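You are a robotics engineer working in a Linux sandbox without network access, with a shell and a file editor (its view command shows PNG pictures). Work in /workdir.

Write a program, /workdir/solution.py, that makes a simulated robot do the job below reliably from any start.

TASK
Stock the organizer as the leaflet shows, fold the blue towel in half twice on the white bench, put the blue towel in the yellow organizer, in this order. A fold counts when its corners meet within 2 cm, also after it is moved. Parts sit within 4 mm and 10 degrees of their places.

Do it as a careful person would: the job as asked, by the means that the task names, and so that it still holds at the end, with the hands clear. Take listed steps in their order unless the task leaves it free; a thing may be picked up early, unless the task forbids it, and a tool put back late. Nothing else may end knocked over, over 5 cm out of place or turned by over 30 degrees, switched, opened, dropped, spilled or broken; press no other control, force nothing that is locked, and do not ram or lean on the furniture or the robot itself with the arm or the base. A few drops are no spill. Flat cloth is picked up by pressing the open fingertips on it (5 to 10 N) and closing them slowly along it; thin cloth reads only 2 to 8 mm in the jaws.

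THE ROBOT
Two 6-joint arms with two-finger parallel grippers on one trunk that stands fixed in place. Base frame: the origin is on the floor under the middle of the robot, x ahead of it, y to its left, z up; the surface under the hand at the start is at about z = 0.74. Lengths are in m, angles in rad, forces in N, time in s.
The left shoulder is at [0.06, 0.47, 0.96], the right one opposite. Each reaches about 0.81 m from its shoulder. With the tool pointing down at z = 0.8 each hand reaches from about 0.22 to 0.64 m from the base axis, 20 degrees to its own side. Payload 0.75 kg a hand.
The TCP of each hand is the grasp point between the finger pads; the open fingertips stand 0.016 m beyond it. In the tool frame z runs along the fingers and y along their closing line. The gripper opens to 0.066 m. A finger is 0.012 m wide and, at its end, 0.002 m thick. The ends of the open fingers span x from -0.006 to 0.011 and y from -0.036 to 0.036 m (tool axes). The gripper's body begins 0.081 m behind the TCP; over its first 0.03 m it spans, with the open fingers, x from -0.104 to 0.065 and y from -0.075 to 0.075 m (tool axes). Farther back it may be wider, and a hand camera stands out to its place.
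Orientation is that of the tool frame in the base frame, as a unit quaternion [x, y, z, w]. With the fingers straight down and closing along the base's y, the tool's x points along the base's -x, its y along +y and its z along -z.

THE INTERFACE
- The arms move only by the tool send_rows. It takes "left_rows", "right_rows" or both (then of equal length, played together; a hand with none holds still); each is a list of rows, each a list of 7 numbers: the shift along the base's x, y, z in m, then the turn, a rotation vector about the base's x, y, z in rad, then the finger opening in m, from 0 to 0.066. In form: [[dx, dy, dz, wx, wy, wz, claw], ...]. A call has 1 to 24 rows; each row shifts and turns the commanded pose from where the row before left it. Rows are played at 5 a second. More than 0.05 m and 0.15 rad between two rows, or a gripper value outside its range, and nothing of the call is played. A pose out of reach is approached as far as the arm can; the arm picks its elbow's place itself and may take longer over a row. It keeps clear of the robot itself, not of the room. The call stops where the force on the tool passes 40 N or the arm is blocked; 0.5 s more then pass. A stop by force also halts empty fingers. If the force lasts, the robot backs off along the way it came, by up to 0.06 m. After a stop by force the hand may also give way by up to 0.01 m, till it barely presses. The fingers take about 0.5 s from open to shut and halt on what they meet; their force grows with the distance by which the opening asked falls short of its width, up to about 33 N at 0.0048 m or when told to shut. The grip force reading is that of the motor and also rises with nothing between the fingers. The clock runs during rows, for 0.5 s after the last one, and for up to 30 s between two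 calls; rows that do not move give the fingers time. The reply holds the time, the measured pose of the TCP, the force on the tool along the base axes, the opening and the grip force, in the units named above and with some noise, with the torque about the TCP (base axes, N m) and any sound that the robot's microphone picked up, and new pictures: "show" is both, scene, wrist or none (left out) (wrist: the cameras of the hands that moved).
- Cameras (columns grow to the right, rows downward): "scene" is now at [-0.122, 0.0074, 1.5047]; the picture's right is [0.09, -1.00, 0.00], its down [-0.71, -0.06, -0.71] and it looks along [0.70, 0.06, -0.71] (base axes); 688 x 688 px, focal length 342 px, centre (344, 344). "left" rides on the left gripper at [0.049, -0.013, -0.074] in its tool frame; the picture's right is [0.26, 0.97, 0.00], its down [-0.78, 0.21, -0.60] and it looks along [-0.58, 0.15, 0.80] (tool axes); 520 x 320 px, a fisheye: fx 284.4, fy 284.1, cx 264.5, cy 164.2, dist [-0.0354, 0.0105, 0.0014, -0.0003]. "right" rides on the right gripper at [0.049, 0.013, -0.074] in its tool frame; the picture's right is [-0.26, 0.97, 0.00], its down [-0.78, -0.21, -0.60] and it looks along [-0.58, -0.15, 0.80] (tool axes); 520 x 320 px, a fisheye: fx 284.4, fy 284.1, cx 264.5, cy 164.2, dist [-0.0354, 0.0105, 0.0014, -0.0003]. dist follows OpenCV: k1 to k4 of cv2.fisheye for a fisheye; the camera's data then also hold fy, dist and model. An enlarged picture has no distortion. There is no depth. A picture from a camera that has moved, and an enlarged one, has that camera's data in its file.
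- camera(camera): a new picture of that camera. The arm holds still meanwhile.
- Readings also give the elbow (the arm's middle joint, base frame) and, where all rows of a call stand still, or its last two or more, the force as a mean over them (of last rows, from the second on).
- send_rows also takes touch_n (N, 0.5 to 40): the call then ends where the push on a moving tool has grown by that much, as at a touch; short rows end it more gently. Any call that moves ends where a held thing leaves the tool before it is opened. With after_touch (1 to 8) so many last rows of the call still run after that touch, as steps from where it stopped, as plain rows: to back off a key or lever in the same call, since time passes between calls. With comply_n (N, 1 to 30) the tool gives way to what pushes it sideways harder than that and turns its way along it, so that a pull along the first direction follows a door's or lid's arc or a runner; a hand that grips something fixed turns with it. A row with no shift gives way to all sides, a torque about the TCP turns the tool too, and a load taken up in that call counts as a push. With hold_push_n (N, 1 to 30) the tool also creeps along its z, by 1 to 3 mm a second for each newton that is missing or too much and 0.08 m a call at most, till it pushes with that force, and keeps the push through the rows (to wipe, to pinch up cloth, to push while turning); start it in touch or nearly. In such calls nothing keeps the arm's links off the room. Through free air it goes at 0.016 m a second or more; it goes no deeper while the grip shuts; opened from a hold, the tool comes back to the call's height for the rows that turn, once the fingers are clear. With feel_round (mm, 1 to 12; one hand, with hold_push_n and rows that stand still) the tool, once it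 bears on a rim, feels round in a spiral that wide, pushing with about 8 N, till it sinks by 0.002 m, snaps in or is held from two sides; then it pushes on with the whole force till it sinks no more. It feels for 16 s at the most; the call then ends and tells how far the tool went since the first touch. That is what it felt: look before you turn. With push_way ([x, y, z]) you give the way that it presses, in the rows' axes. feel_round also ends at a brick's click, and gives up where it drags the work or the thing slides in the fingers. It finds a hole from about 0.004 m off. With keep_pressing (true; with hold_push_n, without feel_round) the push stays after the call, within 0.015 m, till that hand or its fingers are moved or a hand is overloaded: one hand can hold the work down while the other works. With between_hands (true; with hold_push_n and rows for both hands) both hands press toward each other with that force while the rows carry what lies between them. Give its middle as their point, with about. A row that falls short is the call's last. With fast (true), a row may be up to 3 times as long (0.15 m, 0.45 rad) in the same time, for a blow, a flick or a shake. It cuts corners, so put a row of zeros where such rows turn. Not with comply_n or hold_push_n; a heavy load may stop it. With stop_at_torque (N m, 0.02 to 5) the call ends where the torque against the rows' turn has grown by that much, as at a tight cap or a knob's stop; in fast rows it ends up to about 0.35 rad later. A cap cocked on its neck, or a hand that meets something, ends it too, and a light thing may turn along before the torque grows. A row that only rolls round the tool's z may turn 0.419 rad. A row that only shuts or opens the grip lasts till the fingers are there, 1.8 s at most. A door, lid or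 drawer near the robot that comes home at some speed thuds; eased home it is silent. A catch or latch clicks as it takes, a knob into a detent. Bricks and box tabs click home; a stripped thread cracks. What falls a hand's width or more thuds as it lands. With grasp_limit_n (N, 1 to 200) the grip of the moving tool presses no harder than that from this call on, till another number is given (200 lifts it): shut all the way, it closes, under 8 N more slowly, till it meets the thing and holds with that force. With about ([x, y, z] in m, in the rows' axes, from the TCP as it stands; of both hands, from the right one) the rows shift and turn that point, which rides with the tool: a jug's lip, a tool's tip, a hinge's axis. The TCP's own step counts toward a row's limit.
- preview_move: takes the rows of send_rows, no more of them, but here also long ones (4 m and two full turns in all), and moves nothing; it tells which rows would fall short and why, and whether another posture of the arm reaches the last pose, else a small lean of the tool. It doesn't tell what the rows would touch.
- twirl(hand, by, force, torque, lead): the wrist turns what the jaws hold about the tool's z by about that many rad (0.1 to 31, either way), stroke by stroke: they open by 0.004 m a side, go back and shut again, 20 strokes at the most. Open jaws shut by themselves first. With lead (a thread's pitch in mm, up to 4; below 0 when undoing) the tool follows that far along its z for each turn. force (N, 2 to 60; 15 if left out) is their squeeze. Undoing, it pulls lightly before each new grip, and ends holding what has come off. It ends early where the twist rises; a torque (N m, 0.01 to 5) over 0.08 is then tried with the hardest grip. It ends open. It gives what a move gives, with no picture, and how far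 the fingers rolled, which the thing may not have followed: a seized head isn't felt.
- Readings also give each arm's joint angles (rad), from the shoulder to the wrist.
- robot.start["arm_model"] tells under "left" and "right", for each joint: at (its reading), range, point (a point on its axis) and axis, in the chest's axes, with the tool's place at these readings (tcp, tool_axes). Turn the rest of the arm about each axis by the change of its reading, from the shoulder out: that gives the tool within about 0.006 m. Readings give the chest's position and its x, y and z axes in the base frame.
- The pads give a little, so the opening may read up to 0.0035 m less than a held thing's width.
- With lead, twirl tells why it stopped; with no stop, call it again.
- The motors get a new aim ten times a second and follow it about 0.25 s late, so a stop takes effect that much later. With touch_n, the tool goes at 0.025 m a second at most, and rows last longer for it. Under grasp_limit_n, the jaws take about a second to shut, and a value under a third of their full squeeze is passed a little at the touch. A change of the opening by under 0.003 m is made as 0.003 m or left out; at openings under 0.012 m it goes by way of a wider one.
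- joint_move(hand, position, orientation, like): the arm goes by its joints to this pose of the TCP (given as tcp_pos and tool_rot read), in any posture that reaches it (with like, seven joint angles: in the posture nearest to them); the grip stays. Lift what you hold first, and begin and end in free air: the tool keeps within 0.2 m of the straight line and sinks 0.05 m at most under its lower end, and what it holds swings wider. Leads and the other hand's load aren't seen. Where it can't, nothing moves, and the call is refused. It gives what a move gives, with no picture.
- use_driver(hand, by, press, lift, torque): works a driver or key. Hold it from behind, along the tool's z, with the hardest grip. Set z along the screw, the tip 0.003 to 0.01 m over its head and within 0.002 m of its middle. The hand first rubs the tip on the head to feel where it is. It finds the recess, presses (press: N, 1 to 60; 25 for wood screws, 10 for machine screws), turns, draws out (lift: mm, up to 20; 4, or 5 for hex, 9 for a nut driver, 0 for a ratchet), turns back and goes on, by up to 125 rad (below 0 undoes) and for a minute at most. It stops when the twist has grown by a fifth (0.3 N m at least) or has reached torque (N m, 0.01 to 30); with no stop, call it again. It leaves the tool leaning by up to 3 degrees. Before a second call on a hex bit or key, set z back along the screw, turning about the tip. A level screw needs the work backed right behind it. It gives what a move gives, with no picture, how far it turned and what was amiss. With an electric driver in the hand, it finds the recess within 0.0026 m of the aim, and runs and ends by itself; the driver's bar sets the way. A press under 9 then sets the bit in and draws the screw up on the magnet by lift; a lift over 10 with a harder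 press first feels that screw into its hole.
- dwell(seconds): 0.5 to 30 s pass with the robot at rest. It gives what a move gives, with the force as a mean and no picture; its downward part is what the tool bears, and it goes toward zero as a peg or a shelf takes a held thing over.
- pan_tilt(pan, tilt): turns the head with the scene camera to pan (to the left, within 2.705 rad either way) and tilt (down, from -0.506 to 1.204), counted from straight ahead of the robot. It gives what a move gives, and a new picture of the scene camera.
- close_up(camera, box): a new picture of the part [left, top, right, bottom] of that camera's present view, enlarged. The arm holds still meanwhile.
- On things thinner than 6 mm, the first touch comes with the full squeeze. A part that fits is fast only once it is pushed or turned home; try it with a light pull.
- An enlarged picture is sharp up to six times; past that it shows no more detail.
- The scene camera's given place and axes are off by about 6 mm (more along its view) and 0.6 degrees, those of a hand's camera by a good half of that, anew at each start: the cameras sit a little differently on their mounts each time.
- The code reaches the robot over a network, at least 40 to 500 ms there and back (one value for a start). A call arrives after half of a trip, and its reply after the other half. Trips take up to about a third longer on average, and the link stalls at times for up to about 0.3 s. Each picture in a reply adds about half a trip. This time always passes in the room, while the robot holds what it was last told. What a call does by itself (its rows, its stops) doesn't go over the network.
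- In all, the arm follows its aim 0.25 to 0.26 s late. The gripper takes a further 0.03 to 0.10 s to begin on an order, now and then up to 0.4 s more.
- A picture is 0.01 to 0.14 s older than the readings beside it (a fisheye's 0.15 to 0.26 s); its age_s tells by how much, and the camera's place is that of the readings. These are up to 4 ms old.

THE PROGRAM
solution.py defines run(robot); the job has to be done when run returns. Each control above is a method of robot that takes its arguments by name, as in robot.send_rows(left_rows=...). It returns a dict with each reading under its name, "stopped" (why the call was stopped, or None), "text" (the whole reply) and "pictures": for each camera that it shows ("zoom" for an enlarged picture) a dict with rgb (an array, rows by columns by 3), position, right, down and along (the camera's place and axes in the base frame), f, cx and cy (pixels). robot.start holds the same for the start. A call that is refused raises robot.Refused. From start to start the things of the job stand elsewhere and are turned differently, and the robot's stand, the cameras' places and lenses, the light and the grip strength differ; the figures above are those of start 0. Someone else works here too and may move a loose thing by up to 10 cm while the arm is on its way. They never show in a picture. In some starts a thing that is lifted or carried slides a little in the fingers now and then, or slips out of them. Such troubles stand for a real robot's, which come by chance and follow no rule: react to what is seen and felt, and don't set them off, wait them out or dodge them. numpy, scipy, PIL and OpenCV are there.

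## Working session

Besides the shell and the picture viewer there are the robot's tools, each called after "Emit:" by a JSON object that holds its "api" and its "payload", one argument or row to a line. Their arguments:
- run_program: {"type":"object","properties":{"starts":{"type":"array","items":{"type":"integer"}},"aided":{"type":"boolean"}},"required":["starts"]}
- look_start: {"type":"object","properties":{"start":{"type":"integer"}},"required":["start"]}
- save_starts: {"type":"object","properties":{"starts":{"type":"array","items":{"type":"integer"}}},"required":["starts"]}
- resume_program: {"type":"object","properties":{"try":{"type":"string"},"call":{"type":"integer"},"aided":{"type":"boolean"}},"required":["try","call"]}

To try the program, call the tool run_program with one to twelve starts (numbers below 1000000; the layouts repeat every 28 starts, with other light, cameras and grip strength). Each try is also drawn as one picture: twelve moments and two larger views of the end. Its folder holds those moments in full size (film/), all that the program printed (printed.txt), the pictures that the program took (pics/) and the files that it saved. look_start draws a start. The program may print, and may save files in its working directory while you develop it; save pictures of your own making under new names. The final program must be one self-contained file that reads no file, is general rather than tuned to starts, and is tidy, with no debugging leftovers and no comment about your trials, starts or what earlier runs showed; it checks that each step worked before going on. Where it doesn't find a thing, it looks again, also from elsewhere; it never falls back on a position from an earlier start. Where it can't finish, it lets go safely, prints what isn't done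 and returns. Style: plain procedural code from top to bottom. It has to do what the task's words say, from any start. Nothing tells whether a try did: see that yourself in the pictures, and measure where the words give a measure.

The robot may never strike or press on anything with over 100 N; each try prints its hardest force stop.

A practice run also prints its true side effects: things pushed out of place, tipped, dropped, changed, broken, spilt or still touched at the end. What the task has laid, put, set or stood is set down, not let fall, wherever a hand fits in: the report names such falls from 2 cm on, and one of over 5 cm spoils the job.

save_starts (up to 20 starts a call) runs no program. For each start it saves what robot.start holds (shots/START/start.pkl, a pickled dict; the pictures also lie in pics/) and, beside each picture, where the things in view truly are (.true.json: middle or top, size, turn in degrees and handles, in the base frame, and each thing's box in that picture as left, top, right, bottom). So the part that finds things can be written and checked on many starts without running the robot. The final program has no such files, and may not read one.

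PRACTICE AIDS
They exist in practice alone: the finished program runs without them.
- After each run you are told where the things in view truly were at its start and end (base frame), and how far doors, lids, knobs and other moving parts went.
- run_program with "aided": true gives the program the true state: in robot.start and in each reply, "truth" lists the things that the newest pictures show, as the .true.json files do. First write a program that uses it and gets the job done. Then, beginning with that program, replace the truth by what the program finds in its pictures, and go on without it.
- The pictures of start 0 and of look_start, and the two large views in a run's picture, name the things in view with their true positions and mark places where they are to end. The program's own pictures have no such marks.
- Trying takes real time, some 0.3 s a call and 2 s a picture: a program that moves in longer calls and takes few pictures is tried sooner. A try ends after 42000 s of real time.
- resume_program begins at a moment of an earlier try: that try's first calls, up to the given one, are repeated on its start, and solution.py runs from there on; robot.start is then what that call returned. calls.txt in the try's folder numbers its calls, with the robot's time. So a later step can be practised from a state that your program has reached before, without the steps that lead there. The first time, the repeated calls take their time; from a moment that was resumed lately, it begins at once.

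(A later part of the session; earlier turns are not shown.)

```bash
cd /workdir; cat dev/p5_towel.py
```

```text
# ---------------------------------------------------------------- seeing the towel

CLOTH = BENCH + 0.002
SIDES = np.array([0.297, 0.333])
TOWEL = {'middle': np.array([0.5, 0.3]), 'missed': []}


def is_blue(rgb):
    colour = cv2.GaussianBlur(rgb.astype(np.float32), (0, 0), 0.7)
    return (colour[..., 2] > 1.25 * colour[..., 0] + 4) & (colour[..., 2] > 1.05 * colour[..., 1])


def area_of(outline):
    return cross(outline, np.roll(outline, -1, 0)).sum() / 2


def centre_of(outline):
    ahead = np.roll(outline, -1, 0)
    return cross(outline, ahead) @ (outline + ahead) / (6 * area_of(outline))


def towel_outline(camera):
    """The outline of the towel on the bench, counterclockwise in steps of 2 mm."""
    grid = level_grid((0.55, 0.2), 0.68, 0.001, CLOTH)[260:-300]
    blue = is_blue(sample(camera, grid)) & (grid[..., :2] @ TOP['inward'][1] > TOP['edges'][1])
    blue = cv2.morphologyEx(blue.astype(np.uint8), cv2.MORPH_CLOSE, np.ones((3, 3)))
    contours = cv2.findContours(blue, cv2.RETR_EXTERNAL, cv2.CHAIN_APPROX_NONE)[0]
    contour = max(contours, key=cv2.contourArea, default=None)
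    if contour is None or cv2.contourArea(contour) < 4000:
        return None
    points = grid[contour[:, 0, 1], contour[:, 0, 0], :2]
    points = (np.roll(points, 1, 0) + points + np.roll(points, -1, 0)) / 3
    if area_of(points) < 0:
        points = points[::-1]
    along = np.r_[0, np.cumsum(norm(np.diff(points, axis=0)))]
    return np.column_stack([np.interp(np.arange(0, along[-1], 0.002), along, points[:, k]) for k in (0, 1)])


def outline_corners(outline):
    """The points of the outline that can be taken between the fingers, with how much each is like a true corner."""
    ahead, behind = np.roll(outline, -14, 0) - outline, np.roll(outline, 14, 0) - outline
    angles = np.arctan2(cross(ahead, behind), (ahead * behind).sum(1)) % (2 * np.pi)
    found = []
    for index in np.argsort(angles):
        if angles[index] > 2.45:
            break
        if any(norm(outline[index] - other['point']) < 0.04 for other in found):
            continue
        straight = []
        for way in (1, -1):
            side = outline[(index + way * np.arange(2, 160)) % len(outline)]
            lengths = [n for n in range(8, 158, 6) if np.abs(cross(side[:n] - side[0], unit(side[n] - side[0]))).max() < 0.004]
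            straight.append(0.002 * max(lengths, default=4))
        square = np.exp(-((angles[index] - np.pi / 2) / 0.6) ** 2)
        found.append({'point': outline[index], 'inward': unit(unit(ahead[index]) + unit(behind[index])),
                      'angle': angles[index], 'straight': straight,
                      'quality': square * (0.4 + 0.3 * sum(min(length / 0.15, 1) for length in straight))})
    return found


def edge_length(pair):
    return norm(pair['left']['point'] - pair['right']['point'])


def frame_of(pair):
    """The ways along the edge between two corners, from right to left, and away from the robot."""
    along = unit(pair['left']['point'] - pair['right']['point'])
    return along, np.array([along[1], -along[0]])


def box_of(outline):
    """The smallest box round an outline: its middle, its long and short side and the long one's heading."""
    middle, (a, b), angle = cv2.minAreaRect(outline.astype(np.float32))
    return np.array(middle), max(a, b), min(a, b), np.radians(angle) + np.pi / 2 * (b > a)


def fit_sides(outline):
    """Where the outline's four sides meet, counterclockwise from near right, how much of each corner is missing, and how crooked the sides are."""
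    middle, _, _, angle = box_of(outline)
    turn = rot_z(wrap(4 * angle) / 4)[:2, :2]
    local = (outline - middle) @ turn
    room, lines, crooked = np.abs(local).max(0) - np.abs(local), [], 0
    for axis, sign in ((0, -1), (1, -1), (0, 1), (1, 1)):
        points = local[(sign * local[:, axis] > 0) & (room[:, axis] < 0.06) & (room[:, 1 - axis] > 0.035)]
        if len(points) < 20:
            return None, np.full(4, np.inf), np.inf
        slope, offset = np.polyfit(points[:, 1 - axis], points[:, axis], 1)
        crooked = max(crooked, np.abs(points[:, axis] - slope * points[:, 1 - axis] - offset).max())
        lines.append(np.r_[np.roll([1, -slope], axis), -offset])
    meets = np.cross(lines, np.roll(lines, -1, 0))
    corners = middle + meets[:, :2] / meets[:, 2:] @ turn.T
    return corners, cKDTree(outline).query(corners)[0], crooked


def side_lengths(corners):
    """The lengths of the near, right, far and left side."""
    return norm(corners - np.roll(corners, 1, 0))


def look_at_towel(robot):
    """The towel's outline in the scene camera's view."""
    stand_aside(robot)
    middle = at(TOWEL['middle'], CLOTH)
    for half in (0.25, 0.36, 0.6, 0.3):
        camera = scene_zoom(robot, middle, half)
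        outline = towel_outline(camera)
        if outline is not None:
            middle = at(centre_of(outline), CLOTH)
            pixels = project(camera, np.column_stack([outline, np.full(len(outline), CLOTH)]))
            if pixels.min() > 4 and (pixels.max(0) < np.subtract(camera['rgb'].shape[1::-1], 5)).all():
                TOWEL['middle'] = middle[:2]
                TOWEL['camera'] = camera  #dev
                learn_offset(outline)  #dev
                return outline
    raise GiveUp('the towel is not to be seen')


def corner_in(camera, corner, within=0.025):
    """Where a camera shows this corner, or None."""
    grid = level_grid(corner['point'], within + 0.007, 0.0005, CLOTH)
    blue = cv2.morphologyEx(is_blue(sample(camera, grid)).astype(np.uint8), cv2.MORPH_OPEN, np.ones((3, 3)))
    shifts = grid[blue > 0, :2] - corner['point']
    if len(shifts) < 200:
        return None
    depth = shifts @ corner['inward'] + 0.3 * np.abs(cross(shifts, corner['inward']))
    shift = shifts[depth < depth.min() + 0.001].mean(0)
    return corner['point'] + shift if norm(shift) < within else None


def edge_in(camera, point, front, level=CLOTH):
    """How far beyond a point a camera shows the towel's edge that faces this heading. Or None."""
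    steps = np.stack(np.meshgrid(np.arange(0.025, -0.025, -0.0005), np.arange(-0.025, 0.025, 0.001)), -1)
    blue = is_blue(sample(camera, on_organizer(steps, level, np.r_[point, front])))
    rows = blue.any(1) & ~blue[:, 0]
    return np.percentile(steps[0, np.argmax(blue[rows], 1), 0], 70) if rows.sum() > 15 else None


# ---------------------------------------------------------------- handling cloth

BODY_CORNERS = np.array([np.add(middle, np.multiply(half, (x, y, 1))) for middle, half in BODY for x in (-1, 1) for y in (-1, 1)])


def leaning(hand, point, axes, toward, angles, tip=None):
    """The poses with the fingertips at a point that lean further by these angles toward a heading, and which of them are possible."""
    axes = rot_z(toward) @ rot_y(-angles) @ rot_z(-toward) @ axes
    positions = point - np.einsum('nij,nj->ni', axes, low_tip(axes) if tip is None else tip + 0 * axes[:, 0])
    fine = reaches(hand, positions, axes) & reaches(hand, positions - 0.008 * UP, axes)
    return positions, axes, fine & (positions[:, 2] + (axes[:, 2] @ BODY_CORNERS.T).min(1) > BENCH + 0.006)


def reaching(hand, point, yaw, lean=0, pitch=0, toward=None, most=1.2, tip=None):
    """The pose with the fingertips at a point that leans so much, or more or less toward a heading as the reach asks for. Or None."""
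    toward = bearing(point - SHOULDER[hand]) if toward is None else toward
    more = np.arange(-max(lean, 0), most, 0.02)
    positions, axes, fine = leaning(hand, point, rot_y(pitch) @ tool(yaw, lean), toward, more, tip)
    best = np.argmin(np.abs(more) + 25 * strain(hand, positions, axes) + 10 * ~fine)
    return (positions[best], axes[best]) if fine.any() else None


def level_tips(hand, point, yaw, lean=0, most=0.8):
    """As reaching, with both fingertips at the same height."""
    outward = heading(yaw) @ (point - SHOULDER[hand])[:2] > 0
    return reaching(hand, point, yaw, lean, 0, yaw if outward else yaw + np.pi, most - lean if outward else min(most, 0.5))


def effort(hand, pose):
    return np.arccos(min(-pose[1][2, 2], 1)) + 15 * strain(hand, *pose)


def rolled(pose, yaw, angle):
    """The pose turned about its fingertips so that the finger to the left of the heading yaw stands higher."""
    axes = rot(angle * at(heading(yaw), 0)) @ pose[1]
    return pose[0] + (pose[1] - axes) @ low_tip(axes), axes


def tips(hand):
    return point_of(hand, ARM[hand]['tip'])


def holds_cloth(hand):
    return 'tip' in ARM[hand] and ARM[hand]['width'] > 0.0008


def follow_on(robot, paths, **options):
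    """Follows the paths to their ends, also where the joints' friction is read as a force and stops the call."""
    count, done = max(map(len, paths.values())), 0
    paths = {hand: [tcp(hand)] + path + path[-1:] * (count - len(path)) for hand, path in paths.items()}
    for _ in range(3):
        reply = follow(robot, {hand: path[done + 1:] for hand, path in paths.items()}, **options)
        if not reply['stopped']:
            break
        done = min(np.argmin(sum(norm([pose[0] for pose in path] - tcp(hand)[0]) for hand, path in paths.items())), count - 1)
    return reply


def hover(robot, grips, show='wrist'):
    """Brings each hand's open fingertips over the pose of its grip. Returns the hands' cameras."""
    paths = {}
    for hand, grip in grips.items():
        (position, axes), path = grip['pose'], [tcp(hand)]
        if norm((path[0][0] - position)[:2]) > 0.05:
            path += line(hand, path[-1], (at(position, 0.89) - 0.03 * axes[:, 2] * [1, 1, 0], axes), 0.048)
        paths[hand] = path[1:] + line(hand, path[-1], (position + 0.035 * UP, axes), 0.048)
        ARM[hand]['grip'] = grip['opening']
    if not show:
        return follow_on(robot, paths)
    pictures = follow_on(robot, paths, show=show)['pictures']
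    return {hand: hand_camera(pictures[hand], hand, ARM[hand]['read'], ARM[hand]['error']) if hand in pictures
            else hand_view(robot, hand) for hand in grips}


def press_down(robot, grips):
    """Sets the fingertips down from just over their poses, making up for where the joints' friction leaves them."""
    poses = {hand: grip['pose'] for hand, grip in grips.items()}
    follow(robot, {hand: line(hand, tcp(hand), (position + 0.01 * UP, axes), 0.02) for hand, (position, axes) in poses.items()})
    depths = {hand: np.interp(norm(tcp(hand)[0] - SHOULDER[hand]), [0.35, 0.55], [0.004, 0.007]) for hand in grips}
    follow(robot, {hand: line(hand, tcp(hand), (position - at(0.5 * (tcp(hand)[0] - position), depths[hand]), axes), 0.007)
                   for hand, (position, axes) in poses.items()})
    for hand, grip in grips.items():
        ARM[hand].update(tip=low_tip(grip['pose'][1]), yaw=grip['yaw'], lean=grip.get('lean', 0), pitch=0)
    log('    down', *[(mm(tcp(hand)[0] - p), mm(turn_between(a, tcp(hand)[1]))) for hand, (p, a) in poses.items()])


def rub(robot, goals, push, step=0.007):
    """Moves each hand's fingers slowly to an opening while their tips press and drift by a shift."""
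    start = {hand: ARM[hand]['grip'] for hand in goals}
    shares = np.linspace(0, 1, int(max(abs(opening - start[hand]) for hand, (opening, _) in goals.items()) / step) + 2)
    for _ in range(2):
        shares = np.r_[shares[0], shares[0], shares, 1]
        reply = send(robot, {hand: [(share * at(drift, 0), DOWN) for share in shares] for hand, (_, drift) in goals.items()},
                     {hand: start[hand] + (opening - start[hand]) * shares[1:] for hand, (opening, _) in goals.items()},
                     hold_push_n=push, push_way=[0, 0, -1])
        if not reply['stopped']:
            break
        done = min((ARM[hand]['width'] - start[hand]) / (opening - start[hand]) for hand, (opening, _) in goals.items())
        shares = np.unique(np.r_[shares[shares > done], 1])
    for hand, (opening, _) in goals.items():
        ARM[hand]['slack'][1], ARM[hand]['grip'] = 1, opening


def raise_tips(robot, hands, height):
    follow_on(robot, {hand: line(hand, tcp(hand), (tcp(hand)[0] + (BENCH + height - tips(hand)[2]) * UP, tcp(hand)[1]), 0.012)
                      for hand in hands})


def leave_cloth(robot, hands):
    """Raises the hands, which open wide once they are off the cloth."""
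    level = max(tips(hand)[2] for hand in hands) - BENCH
    if min(ARM[hand]['grip'] for hand in hands) < 0.045:
        raise_tips(robot, hands, level + 0.012)
        send(robot, {hand: [ARM[hand]['read']] * 2 for hand in hands}, {hand: [0.05] for hand in hands})
    raise_tips(robot, hands, level + 0.05)
    for hand in hands:
        del ARM[hand]['tip']


def let_go(robot, hands, opening=0.03):
    send(robot, {hand: [ARM[hand]['read']] * 3 for hand in hands}, {hand: [0.012, opening] for hand in hands})
    leave_cloth(robot, hands)


def close_on_cloth(robot, grips, push=7, step=0.007):
    """Presses the open fingertips down and closes them slowly. Tells whether all of them hold cloth, and else lets go."""
    press_down(robot, grips)
    rub(robot, {hand: (0, grip['drift']) for hand, grip in grips.items()}, push, step)
    raise_tips(robot, grips, 0.014)
    log('    closed', *[(hand, ARM[hand]['width'], nearest_true(tips(hand))) for hand in grips])
    if all(map(holds_cloth, grips)):
        return True
    let_go(robot, list(grips))
    return False


def grip_yaw(hand, corner, turn, across=False):
    """The yaw for taking a corner that is then turned by so much, closing along its middle line or across it. Or None."""
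    point, options = at(corner['point'] + (0.024 if across else 0.008) * corner['inward'], CLOTH), []
    outward = bearing(point - SHOULDER[hand])
    for skew in (0, 0.25, -0.25) + (0.5, -0.5) * across:
        for half in (0, np.pi):
            yaw = outward + wrap(bearing(corner['inward']) + np.pi / 2 * (not across) + skew + half - outward)
            pose = level_tips(hand, point, yaw, most=0.8 if across else 0.5)
            twist = max(abs(yaw - outward), abs(yaw + turn - outward))
            if pose is not None and twist < 2.6:
                options.append((effort(hand, pose) + abs(skew) + 0.1 * twist, yaw))
    return min(options, default=(0, None))[1]


def can_take(hand, corner, turn):
    return (room_at(corner['point']) > 0.01 and organizer_gap(corner['point']) > 0.035
            and any(grip_yaw(hand, corner, turn, across) is not None for across in (False, True)))


def nip(robot, hand, corner, turn):
    """Takes a corner by its tip, with one finger on the cloth and the other pressed on the bench just outside it."""
    corner, yaw = dict(corner), grip_yaw(hand, corner, turn)
    if yaw is None:
        return False
    side = np.sign(heading(yaw + np.pi / 2) @ corner['inward'])
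    for bite in (0.026, 0.03):
        middle = bite * corner['inward'] - (bite + 0.01) / 2 * side * heading(yaw + np.pi / 2)
        pose = level_tips(hand, at(corner['point'] + middle, CLOTH), yaw, most=0.56)
        grip = {'pose': pose, 'yaw': yaw, 'opening': bite + 0.01, 'drift': (0, 0)}
< truncated lines 305-421 >
...w_of(hand, poses[-1]) - yaw_of(hand, poses[0]) - turn) < 1]
               for hand, found in options.items()}
    choices = [(min(min(map(hands_gap, left, right)), 0.06) - 0.01 * max(effort('left', pose) for pose in left)
                - 0.01 * max(effort('right', pose) for pose in right) - 0.002 * (abs(yaw_of('left', left[0])) + abs(yaw_of('right', right[0]) - 1)), a, b)
               for a, left in options['left'] for b, right in options['right'] if min(map(hands_gap, left, right)) > 0.025]
    if not choices:
        return False
    yaws = dict(zip(ARM, max(choices)[1:]))
    paths = {hand: path(hand, yaw, int(max(norm(place - middle) / 0.02, abs(turn) / 0.1)) + 4) for hand, yaw in yaws.items()}
    log('   wheel', max(choices), axis, turn)
    grips = {hand: {'pose': (poses[0][0] + 0.002 * UP, poses[0][1]), 'yaw': yaws[hand], 'opening': 0} for hand, poses in paths.items()}
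    hover(robot, grips, None)
    press_down(robot, grips)
    follow(robot, {hand: [(position + min(tips(hand)[2] - CLOTH - 0.002, 0.01) * UP, axes) for position, axes in poses[:1] * 2 + poses]
                   for hand, poses in paths.items()}, hold_push_n=8, push_way=[0, 0, -1])
    log('   wheeled', *[(mm(tcp(hand)[0] - paths[hand][-1][0]), ARM[hand]['force']) for hand in ARM])
    leave_cloth(robot, list(ARM))
    TOWEL['middle'] = place
    return True


# ---------------------------------------------------------------- pulling the towel open

def room_at(points):
    """How far points are inside the free part of the bench."""
    return np.min([bench_margin(points), organizer_gap(points), leaflet_gap(points)], axis=0)


def within_reach(hand, points):
    return (0.2 < norm(points - SHOULDER[hand][:2])) & (norm(points - SHOULDER[hand][:2]) < 0.655)


def worth_trying(outline):
    """The outline's corners, those counting less where a grip has failed."""
    return [dict(corner, quality=corner['quality'] * 0.2 ** sum(norm(corner['point'] - point) < 0.03 for point in TOWEL['missed']))
            for corner in outline_corners(outline)]


def trail(body, way, lengths):
    """A flat thing is dragged by a point, its middle lying at body from there. Returns its turn and its travel."""
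    arm = 1.2 * norm(body)
    before = wrap(bearing(-body) - way)
    after = 2 * np.arctan(np.tan(before / 2) * np.exp(-lengths / arm))
    return after - before, lengths + arm * np.log(np.cos(before / 2) ** 2 / np.cos(after / 2) ** 2)


def possible_drags(hand, hull, centre, corner):
    """For each drag by this corner that the room allows: its end, the towel's turn and the towel's travel."""
    point, lengths, drags = corner['point'], np.arange(0.04, 0.5, 0.025), []
    least = min(room_at(hull).min() - 0.02, 0.0)
    for way in bearing(point - centre) + np.radians(np.arange(-90, 91, 10)):
        turns, travels = trail(centre - point, way, lengths)
        ends = point + lengths[:, None] * heading(way)
        hulls = ends[:, None] + (hull - point) @ np.swapaxes(rot_z(turns), 1, 2)[:, :2, :2]
        fine = (room_at(hulls).min(1) > least) & (room_at(ends) > 0.035) & within_reach(hand, ends) & (organizer_gap(ends) > 0.055)
        for k in range(np.argmin(np.r_[fine, False])):
            drags.append({'hand': hand, 'corner': corner, 'end': ends[k], 'turn': turns[k], 'travel': travels[k],
                          'way': way, 'hull': hulls[k], 'body': centre - point})
    return drags


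def carried(drag, points):
    return drag['end'] + (points - drag['corner']['point']) @ rot_z(drag['turn'])[:2, :2].T


def plan_drag(outline, history):
    """The drag that pulls out the most cloth or brings a corner to the right hand, also counting the next one. Or None."""
    hull = cv2.approxPolyDP(cv2.convexHull(outline.astype(np.float32)), 0.006, True)[:, 0].astype(float)
    centre, corners = centre_of(outline), worth_trying(outline)
    for corner in corners:
        out = unit(corner['point'] - centre)
        corner['short'] = max(norm(SIDES) - np.ptp(hull @ out), 0)
        corner['fresh'] = 1 / (1 + 3 * sum(weight * max(out @ way, 0) ** 4 for way, weight in history))

    def gain(drag):
        corner, right = drag['corner'], SHOULDER['right'][:2]
        spread = min(drag['travel'], 1.6 * corner['short'] + 0.02, 0.28)
        handed = ramp(norm(drag['end'] - right), 0.68, 0.6) - ramp(norm(corner['point'] - right), 0.68, 0.6)
        return corner['quality'] * corner['fresh'] * (spread + 0.25 * max(handed, 0)) * (1 - 0.25 * abs(drag['turn']))

    best = (0, None)
    for corner in corners:
        hand = next((hand for hand in ARM if can_take(hand, corner, 0)), None)
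        drags = sorted(possible_drags(hand, hull, centre, corner) if hand else [], key=lambda drag: -gain(drag))
        for drag in drags[:6] + drags[6::12]:
            later = [0]
            for other in corners:
                moved = dict(other, point=carried(drag, other['point']))
                if other is not corner and other['quality'] > 0.25 and within_reach('left', moved['point']) and room_at(moved['point']) > 0.01:
                    later += map(gain, possible_drags('left', drag['hull'], carried(drag, centre), moved))
            score = gain(drag) + 0.3 * max(later) + 0.1 * min(room_at(drag['hull']).min(), 0)
            if score > best[0]:
                best = (score, drag)
    return best[1]


def drag_towel(robot, drag):
    hand, corner = drag['hand'], drag['corner']
    if not take_corner(robot, hand, corner, drag['turn']):
        return False
    start, way = tips(hand)[:2], []
    length = norm(drag['end'] - start)
    for gone in np.linspace(0, length, 8)[1:]:
        way.append([*(start + gone * unit(drag['end'] - start)), CLOTH + min(0.014, 0.004 + 0.2 * (length - gone)),
                    ARM[hand]['yaw'] + trail(drag['body'], drag['way'], gone)[0]])
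    lead_cloth(robot, {hand: way})
    smooth_out(robot, [hand])
    TOWEL['middle'] = carried(drag, corner['point'] + drag['body'])
    return True


def fold_corner():
    """Where the towel's near right corner is to lie for folding."""
    x = max(TOP['edges'][0] + 0.04, 0.3)
    return np.array([x, max(organizer_corners()[:, 1].max() + 0.04, np.interp(x, [0.3, 0.4], [0.01, -0.04]))])


def hang_out(robot, hand):
    """Lifts the towel by the one hand that holds it till it hangs free, and draws it out on the bench."""
    (x, y), start, yaw = fold_corner(), tips(hand)[:2], wrap(ARM[hand]['yaw'])
    first, last = ((x + 0.1, y + 0.05), (x + 0.12, y + 0.42)) if hand == 'left' else ((x + 0.06, y + 0.08), (x + 0.16, y + 0.06))
    first, last, ARM[hand]['yaw'] = np.array(first), np.array(last), yaw
    end = -0.5 * SIDE[hand] + np.clip(yaw + 0.5 * SIDE[hand], -1.2, 1.2)
    ARM[hand]['lean'] = 0
    lead_cloth(robot, {hand: [[*start, max(tips(hand)[2], BENCH + 0.12), yaw], [*first, BENCH + 0.45, end]]}, 0.04)
    robot.dwell(seconds=1)
    lead_cloth(robot, {hand: [[*(first + share * (last - first)), BENCH + z, end]
                              for share, z in ((0.12, 0.39), (0.45, 0.24), (0.85, 0.08), (1, 0.02))]})
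    smooth_out(robot, [hand])
    TOWEL['middle'] = (first + last) / 2


def shake_out(robot, outline):
    """Hangs a tangled towel from one point, which leaves a true corner lying free at its other end."""
    corners = sorted(worth_trying(outline), key=lambda corner: -corner['quality'])
    corner = next((corner for corner in corners if corner['quality'] > 0.2 and can_take('left', corner, 0)), None)
    if corner is not None and take_top_corner(robot, 'left', corner, 0):
        return hang_out(robot, 'left')
    inside = outline[::10] + 0.03 * unit(centre_of(outline) - outline[::10])
    for hand in ARM:
        for point in inside[np.argsort(-room_at(inside))]:
            yaw = bearing(point - SHOULDER[hand][:2])
            pose = level_tips(hand, at(point, CLOTH + 0.003), yaw)
            if pose is not None and room_at(point) > 0.02 and all(norm(point - missed) > 0.03 for missed in TOWEL['missed']):
                grips, ARM[hand]['inner'] = {hand: {'pose': pose, 'yaw': yaw, 'opening': OPEN, 'drift': (0, 0)}}, 0
                hover(robot, grips)
                TOWEL['missed'].append(point)
                return close_on_cloth(robot, grips, step=0.013) and hang_out(robot, hand)
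    raise GiveUp('the towel lies out of reach')


def turn_for(pair):
    return wrap(np.pi / 2 - bearing(pair['left']['point'] - pair['right']['point']))


def best_pair(outline):
    """The two corners, one for each hand, that most likely are the ends of one edge. Returns that likelihood too."""
    corners, best = worth_trying(outline), (0, None)
    for pair in ({'right': right, 'left': left} for right in corners for left in corners if left is not right):
        edge, turn = bearing(pair['left']['point'] - pair['right']['point']), turn_for(pair)
        angles = np.array([wrap(edge - bearing(pair['right']['inward'])), wrap(bearing(pair['left']['inward']) - edge - np.pi)])
        square = np.exp(-np.sum(((angles * np.sign(angles.sum()) - np.pi / 4) / 0.55) ** 2))
        score = (np.sqrt(pair['left']['quality'] * pair['right']['quality']) * (0.25 + 0.75 * square) * (1 - 0.1 * abs(turn))
                 * ramp(edge_length(pair), 0.18, 0.27) * ramp(edge_length(pair), 0.36, 0.34)
                 * np.prod([ramp(norm(pair[hand]['point'] - SHOULDER[hand][:2]), 0.95, 0.58) for hand in ARM]))
        if score > best[0] and abs(turn) < 1.9 and all(can_take(hand, pair[hand], turn) for hand in ARM):
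            best = (score, pair)
    return best


def lead_edge(robot, stations, width, y, step=0.03):
    """Carries the edge held by both hands through stations (x, z over the bench), square to the robot, so wide and about y."""
    edge = tips('left') - tips('right')
    start = np.r_[(tips('left') + tips('right')) / 2, norm(edge), wrap(bearing(edge) - np.pi / 2)]
    goals = np.array([[x, y, BENCH + z, width, 0] for x, z in stations])
    states = np.vstack([np.linspace(start, goals[0], 7)[1:], goals[1:]])
    return lead_cloth(robot, {hand: [[*(state[:2] + SIDE[hand] * state[3] / 2 * heading(state[4] + np.pi / 2)), state[2],
                                      ARM[hand]['yaw'] + state[4] - start[4]] for state in states] for hand in ARM}, step)


def quick_path(hand, points):
    """The poses through these points of the holding fingertips that ask the least speed of the joints."""
    arm, more = ARM[hand], np.arange(-ARM[hand]['lean'], 1.2, 0.04)
    options = [leaning(hand, point, tool(arm['yaw'], arm['lean']), bearing(point - SHOULDER[hand]), more, arm['tip']) for point in points]
    cost, paths, before = 0 * more, [[]] * len(more), None
    for positions, axes, fine in options:
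        joints = inverse(hand, positions, axes)
        total = cost + ((joints[:, None] - (joints if before is None else before)) ** 4).sum(-1)
        paths = [paths[k] + [pose] for k, pose in zip(total.argmin(1), zip(positions, axes))]
        cost, before = total.min(1) + 0.001 * np.abs(more) + 0.1 * strain(hand, positions, axes) + 100 * ~fine, joints
    log('    quick', hand, cost.min(), np.round([np.arccos(min(1, -p[1][2, 2])) for p in paths[cost.argmin()]], 2), np.round(np.abs(np.diff([inverse(hand, *p) for p in paths[cost.argmin()]], axis=0)).max(1) / 0.2, 2))
    return paths[cost.argmin()]


def swing(robot, shifts):
    """Lets what hangs from the hands come to rest, then moves them fast through these shifts (x, z), so that it swings out and lands flat."""
    paths = {hand: quick_path(hand, [tips(hand) + [x, 0, z] for x, z in [(0, 0), *shifts]]) for hand in ARM}
    follow_on(robot, {hand: line(hand, tcp(hand), path[0], 0.02, 0.08) for hand, path in paths.items()})
    note(robot.dwell(seconds=2.5))
    follow(robot, {hand: path[1:] for hand, path in paths.items()}, fast=True)


def drop_out(robot):
    """Lays the towel down after a hand has lost it."""
    for hand in ARM:
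        if 'tip' in ARM[hand] and not holds_cloth(hand):
            let_go(robot, [hand])
    for hand in ARM:
        if 'tip' in ARM[hand]:
            stand_aside(robot)
            hang_out(robot, hand)


def span():
    return norm(tips('left') - tips('right'))


def draw_taut(robot):
    """Parts the hands till the edge between them holds them back."""
    def part(step):
        before = span()
        lead_cloth(robot, {'left': [[*(tips('left') + [0, step, 0]), ARM['left']['yaw']]]}, 0.008)
        log('     part', mm(span()), mm(span() - before), ARM['left']['force'])
        return span() - before

    while span() < 0.315 and part(0.015) > 0.009:
        pass
    part(-0.008)


def corner_again(robot, corner):
    """The corner as it lies now that the towel may have been shifted."""
    outline = towel_outline(scene_zoom(robot, at(corner['point'], CLOTH), 0.25))
    alike = [other for other in (outline_corners(outline) if outline is not None else [])
             if other['inward'] @ corner['inward'] > 0.7 and norm(other['point'] - corner['point']) < 0.07]
    return min(alike, key=lambda other: norm(other['point'] - corner['point']), default=corner)


def spread_towel(robot, pair, take):
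    """Hangs the towel from two corners, casts its other end ahead and lays it down. Tells whether it took hold."""
    if not take(robot, 'right', pair['right'], turn_for(pair)):
        return False
    if not take(robot, 'left', corner_again(robot, pair['left']), turn_for(pair)):
        smooth_out(robot, ['right'])
        return False
    (near, right), width = fold_corner(), np.clip(span() - 0.01, 0.2, 0.29)
    log('   spread', mm(edge_length(pair)), mm(span()), [ARM[hand]['width'] for hand in ARM])
    x = min(near + 0.05, 0.4)
    if (lead_cloth(robot, {hand: [[*tips(hand)[:2], BENCH + 0.08, ARM[hand]['yaw']]] for hand in ARM})
            and lead_edge(robot, [(x, 0.33)], width, right + 0.012 + width / 2, 0.04)):
        draw_taut(robot)
    if not all(map(holds_cloth, ARM)):
        drop_out(robot)
        return True
    width, length = span(), SIDES[int(span() < 0.302)]
    x, y = min(near + length - 0.325, np.sqrt(0.735 ** 2 - (right + 0.482) ** 2) - 0.18), right + 0.012 + width / 2
    lead_edge(robot, [(x, length + 0.015)], width, y, 0.3)
    peek(robot, 'hang', at_=np.array([x, y, 0.92]), half=0.24); log('    tips', mm(tips('left')), mm(tips('right')))
    swing(robot, [(0.12, -0.01), (0.24, -0.01), (0.155, -0.066), (0.15, -0.185), (0.125, -0.25 * length / SIDES[1])])
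    peek(robot, 'cast', at_=np.array([0.55, y, 0.78]), half=0.24)
    near = x + 0.31 - length + np.mean([0.008 if ARM[hand]['inner'] else 0.03 for hand in ARM])
    lead_edge(robot, [(near + 0.07, 0.05), (near + 0.025, 0.018), (near, 0.01)], width, y)
    for hand in ARM:
        ARM[hand]['inner'] = abs(ARM[hand]['inner']) * np.sign(heading(ARM[hand]['yaw'] + np.pi / 2) @ [1, -SIDE[hand]])
    smooth_out(robot, list(ARM))
    TOWEL['middle'] = np.array([near + length / 2, y])
    return True
```

```bash
cd /workdir; sed -n 298,425p dev/p5_towel.py
```

```text
    if yaw is None:
        return False
    side = np.sign(heading(yaw + np.pi / 2) @ corner['inward'])
    for bite in (0.026, 0.03):
        middle = bite * corner['inward'] - (bite + 0.01) / 2 * side * heading(yaw + np.pi / 2)
        pose = level_tips(hand, at(corner['point'] + middle, CLOTH), yaw, most=0.56)
        grip = {'pose': pose, 'yaw': yaw, 'opening': bite + 0.01, 'drift': (0, 0)}
        seen = None if pose is None else corner_in(hover(robot, {hand: grip})[hand], corner)
        if seen is None:
            log('   nip: not seen', hand, pose is None)
            break
        log('   nip', hand, 'seen', mm(seen - corner['point']), 'effort %.2f' % effort(hand, pose), nearest_true(at(seen, CLOTH)))
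        grip['pose'] = rolled((pose[0] + at(seen - corner['point'], 0), pose[1]), yaw, 0.05 * side)
        ARM[hand]['inner'] = side
        if close_on_cloth(robot, {hand: grip}, step=0.013):
            return True
        corner['point'] = seen
    return False


def pinch(robot, hand, corner, turn, inset=0.026, opening=OPEN):
    """Takes a corner with a finger on either side of it."""
    yaw = grip_yaw(hand, corner, turn, across=True)
    pose = None if yaw is None else level_tips(hand, at(corner['point'] + inset * corner['inward'], CLOTH), yaw)
    if pose is None:
        return False
    log('   pinch', hand, 'effort %.2f' % effort(hand, pose), nearest_true(at(corner['point'], CLOTH)))
    grip, ARM[hand]['inner'] = {'pose': pose, 'yaw': yaw, 'opening': opening, 'drift': (0, 0)}, 0
    seen = corner_in(hover(robot, {hand: grip})[hand], corner)
    if seen is not None:
        grip['pose'] = pose[0] + at(seen - corner['point'], 0), pose[1]
    return close_on_cloth(robot, {hand: grip}, step=0.01)


def take_corner(robot, hand, corner, turn):
    if nip(robot, hand, corner, turn) or pinch(robot, hand, corner, turn) or pinch(robot, hand, corner, turn, 0.036):
        return True
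    TOWEL['missed'].append(corner['point'])
    return False


def take_top_corner(robot, hand, corner, turn):
    """Takes only the uppermost layer at a corner, if it can."""
    return pinch(robot, hand, corner, turn, 0.03, 0.04) or take_corner(robot, hand, corner, turn)


def cloth_path(hand, points):
    """The poses that bring the holding fingertips to these points (x, y, z, yaw, lean, pitch), as far as they reach."""
    path = [tcp(hand)]
    for point in np.array(points):
        pose = reaching(hand, point[:3], *point[3:], tip=ARM[hand]['tip'])
        if pose is None: log('    OUT OF REACH', hand, point)  #dev
        path.append(pose or path[-1])
    return path[1:]


def lead_cloth(robot, ways, step=0.03):
    """Leads the held cloth through each hand's points (x, y, z, yaw and maybe lean and pitch). Tells whether all of them still hold it."""
    starts = {hand: [*tips(hand), ARM[hand]['yaw'], ARM[hand]['lean'], ARM[hand]['pitch']] for hand in ways}
    ways = {hand: np.array([starts[hand]] + [[*point, *starts[hand][len(point):]] for point in way]) for hand, way in ways.items()}
    lengths = np.max([norm(np.diff(way, axis=0) * [1, 1, 1, 0.2, 0.2, 0.2]) for way in ways.values()], axis=0)
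    along = np.r_[0, np.cumsum(lengths + 1e-6)]
    shares, paths = np.linspace(0, along[-1], int(along[-1] / step) + 2)[1:], {}
    for hand, way in ways.items():
        paths[hand] = cloth_path(hand, np.column_stack([np.interp(shares, along, column) for column in way.T]))
        ARM[hand]['yaw'], ARM[hand]['lean'], ARM[hand]['pitch'] = way[-1, 3:]
    follow_on(robot, paths)
    return all(map(holds_cloth, ways))


def smooth_out(robot, hands):
    """Sets the held corners down where they are and lets go, stroking those that are held by their tips outward."""
    for _ in range(2):
        if max(abs(tips(hand)[2] - CLOTH - 0.004) for hand in hands) > 0.003:
            lead_cloth(robot, {hand: [[*tips(hand)[:2], CLOTH + 0.004, ARM[hand]['yaw']]] for hand in hands}, 0.012)
    send(robot, {hand: [ARM[hand]['read']] * 2 for hand in hands}, {hand: [0.012 if ARM[hand]['inner'] else 0.05] for hand in hands})
    ends = {hand: tips(hand)[:2] - 0.019 * ARM[hand]['inner'] * heading(ARM[hand]['yaw'] + np.pi / 2) for hand in hands if ARM[hand]['inner']}
    if ends:
        lead_cloth(robot, {hand: [[*end, CLOTH + z, ARM[hand]['yaw']] for z in (0.003, -0.003)] for hand, end in ends.items()}, 0.007)
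    leave_cloth(robot, hands)


def shove(robot, point, end, turn, level=CLOTH):
    """Presses the open fingertips on the towel and slides and turns it with them. Tells whether a hand reaches."""
    shares = np.linspace(0, 1, int(max(norm(end - point) / 0.02, abs(turn) / 0.1)) + 2)

    def path(hand, yaw, shares):
        return [level_tips(hand, at(point + share * (end - point), level), yaw + share * turn) for share in shares]

    options = []
    for hand in ARM:
        for yaw in bearing((point + end) / 2 - SHOULDER[hand][:2]) - turn / 2 + np.linspace(-1.2, 1.2, 9):
            poses = path(hand, yaw, np.linspace(0, 1, 7))
            if all(pose is not None for pose in poses):
                options.append((max(effort(hand, pose) for pose in poses), hand, yaw))
    if not options:
        return False
    _, hand, yaw = min(options)
    poses = [pose for pose in path(hand, yaw, shares) if pose is not None]
    grips = {hand: {'pose': (poses[0][0] + 0.002 * UP, poses[0][1]), 'yaw': yaw, 'opening': OPEN}}
    hover(robot, grips)
    press_down(robot, grips)
    lower = min(tips(hand)[2] - level - 0.002, 0.01) * UP
    follow(robot, {hand: [(position + lower, axes) for position, axes in poses[:1] + poses]}, hold_push_n=14, push_way=[0, 0, -1])
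    log('   shoved', hand, mm(tcp(hand)[0] - poses[-1][0]), mm(turn_between(poses[-1][1], tcp(hand)[1])), ARM[hand]['force'])
    leave_cloth(robot, [hand])
    TOWEL['middle'] = end
    return True


def hands_gap(left, right):
    points = gripper_points(0.03)[::3]
    return cKDTree(left[0] + points @ left[1].T).query(right[0] + points @ right[1].T)[0].min()


def wheel(robot, middle, axis, half, place, turn):
    """Presses a hand on each end of the towel, so far from its middle along the heading axis,
    and slides and turns it with both, keeping it taut. Tells whether they reach."""
    def path(hand, yaw, count):
        return [reaching(hand, at(middle + share * (place - middle) + SIDE[hand] * (half + min(0.03 * share, 0.007)) * heading(axis + share * turn),
                                  CLOTH), yaw + share * turn, most=0.9) for share in np.linspace(0, 1, count)]

    options = {hand: [(yaw, path(hand, yaw, 6)) for yaw in axis + np.arange(-4, 4) * np.pi / 4] for hand in ARM}
    options = {hand: [(yaw, poses) for yaw, poses in found if None not in poses and abs(yaw_of(hand, poses[-1]) - yaw_of(hand, poses[0]) - turn) < 1]
               for hand, found in options.items()}
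    choices = [(min(min(map(hands_gap, left, right)), 0.06) - 0.01 * max(effort('left', pose) for pose in left)
                - 0.01 * max(effort('right', pose) for pose in right) - 0.002 * (abs(yaw_of('left', left[0])) + abs(yaw_of('right', right[0]) - 1)), a, b)
               for a, left in options['left'] for b, right in options['right'] if min(map(hands_gap, left, right)) > 0.025]
```

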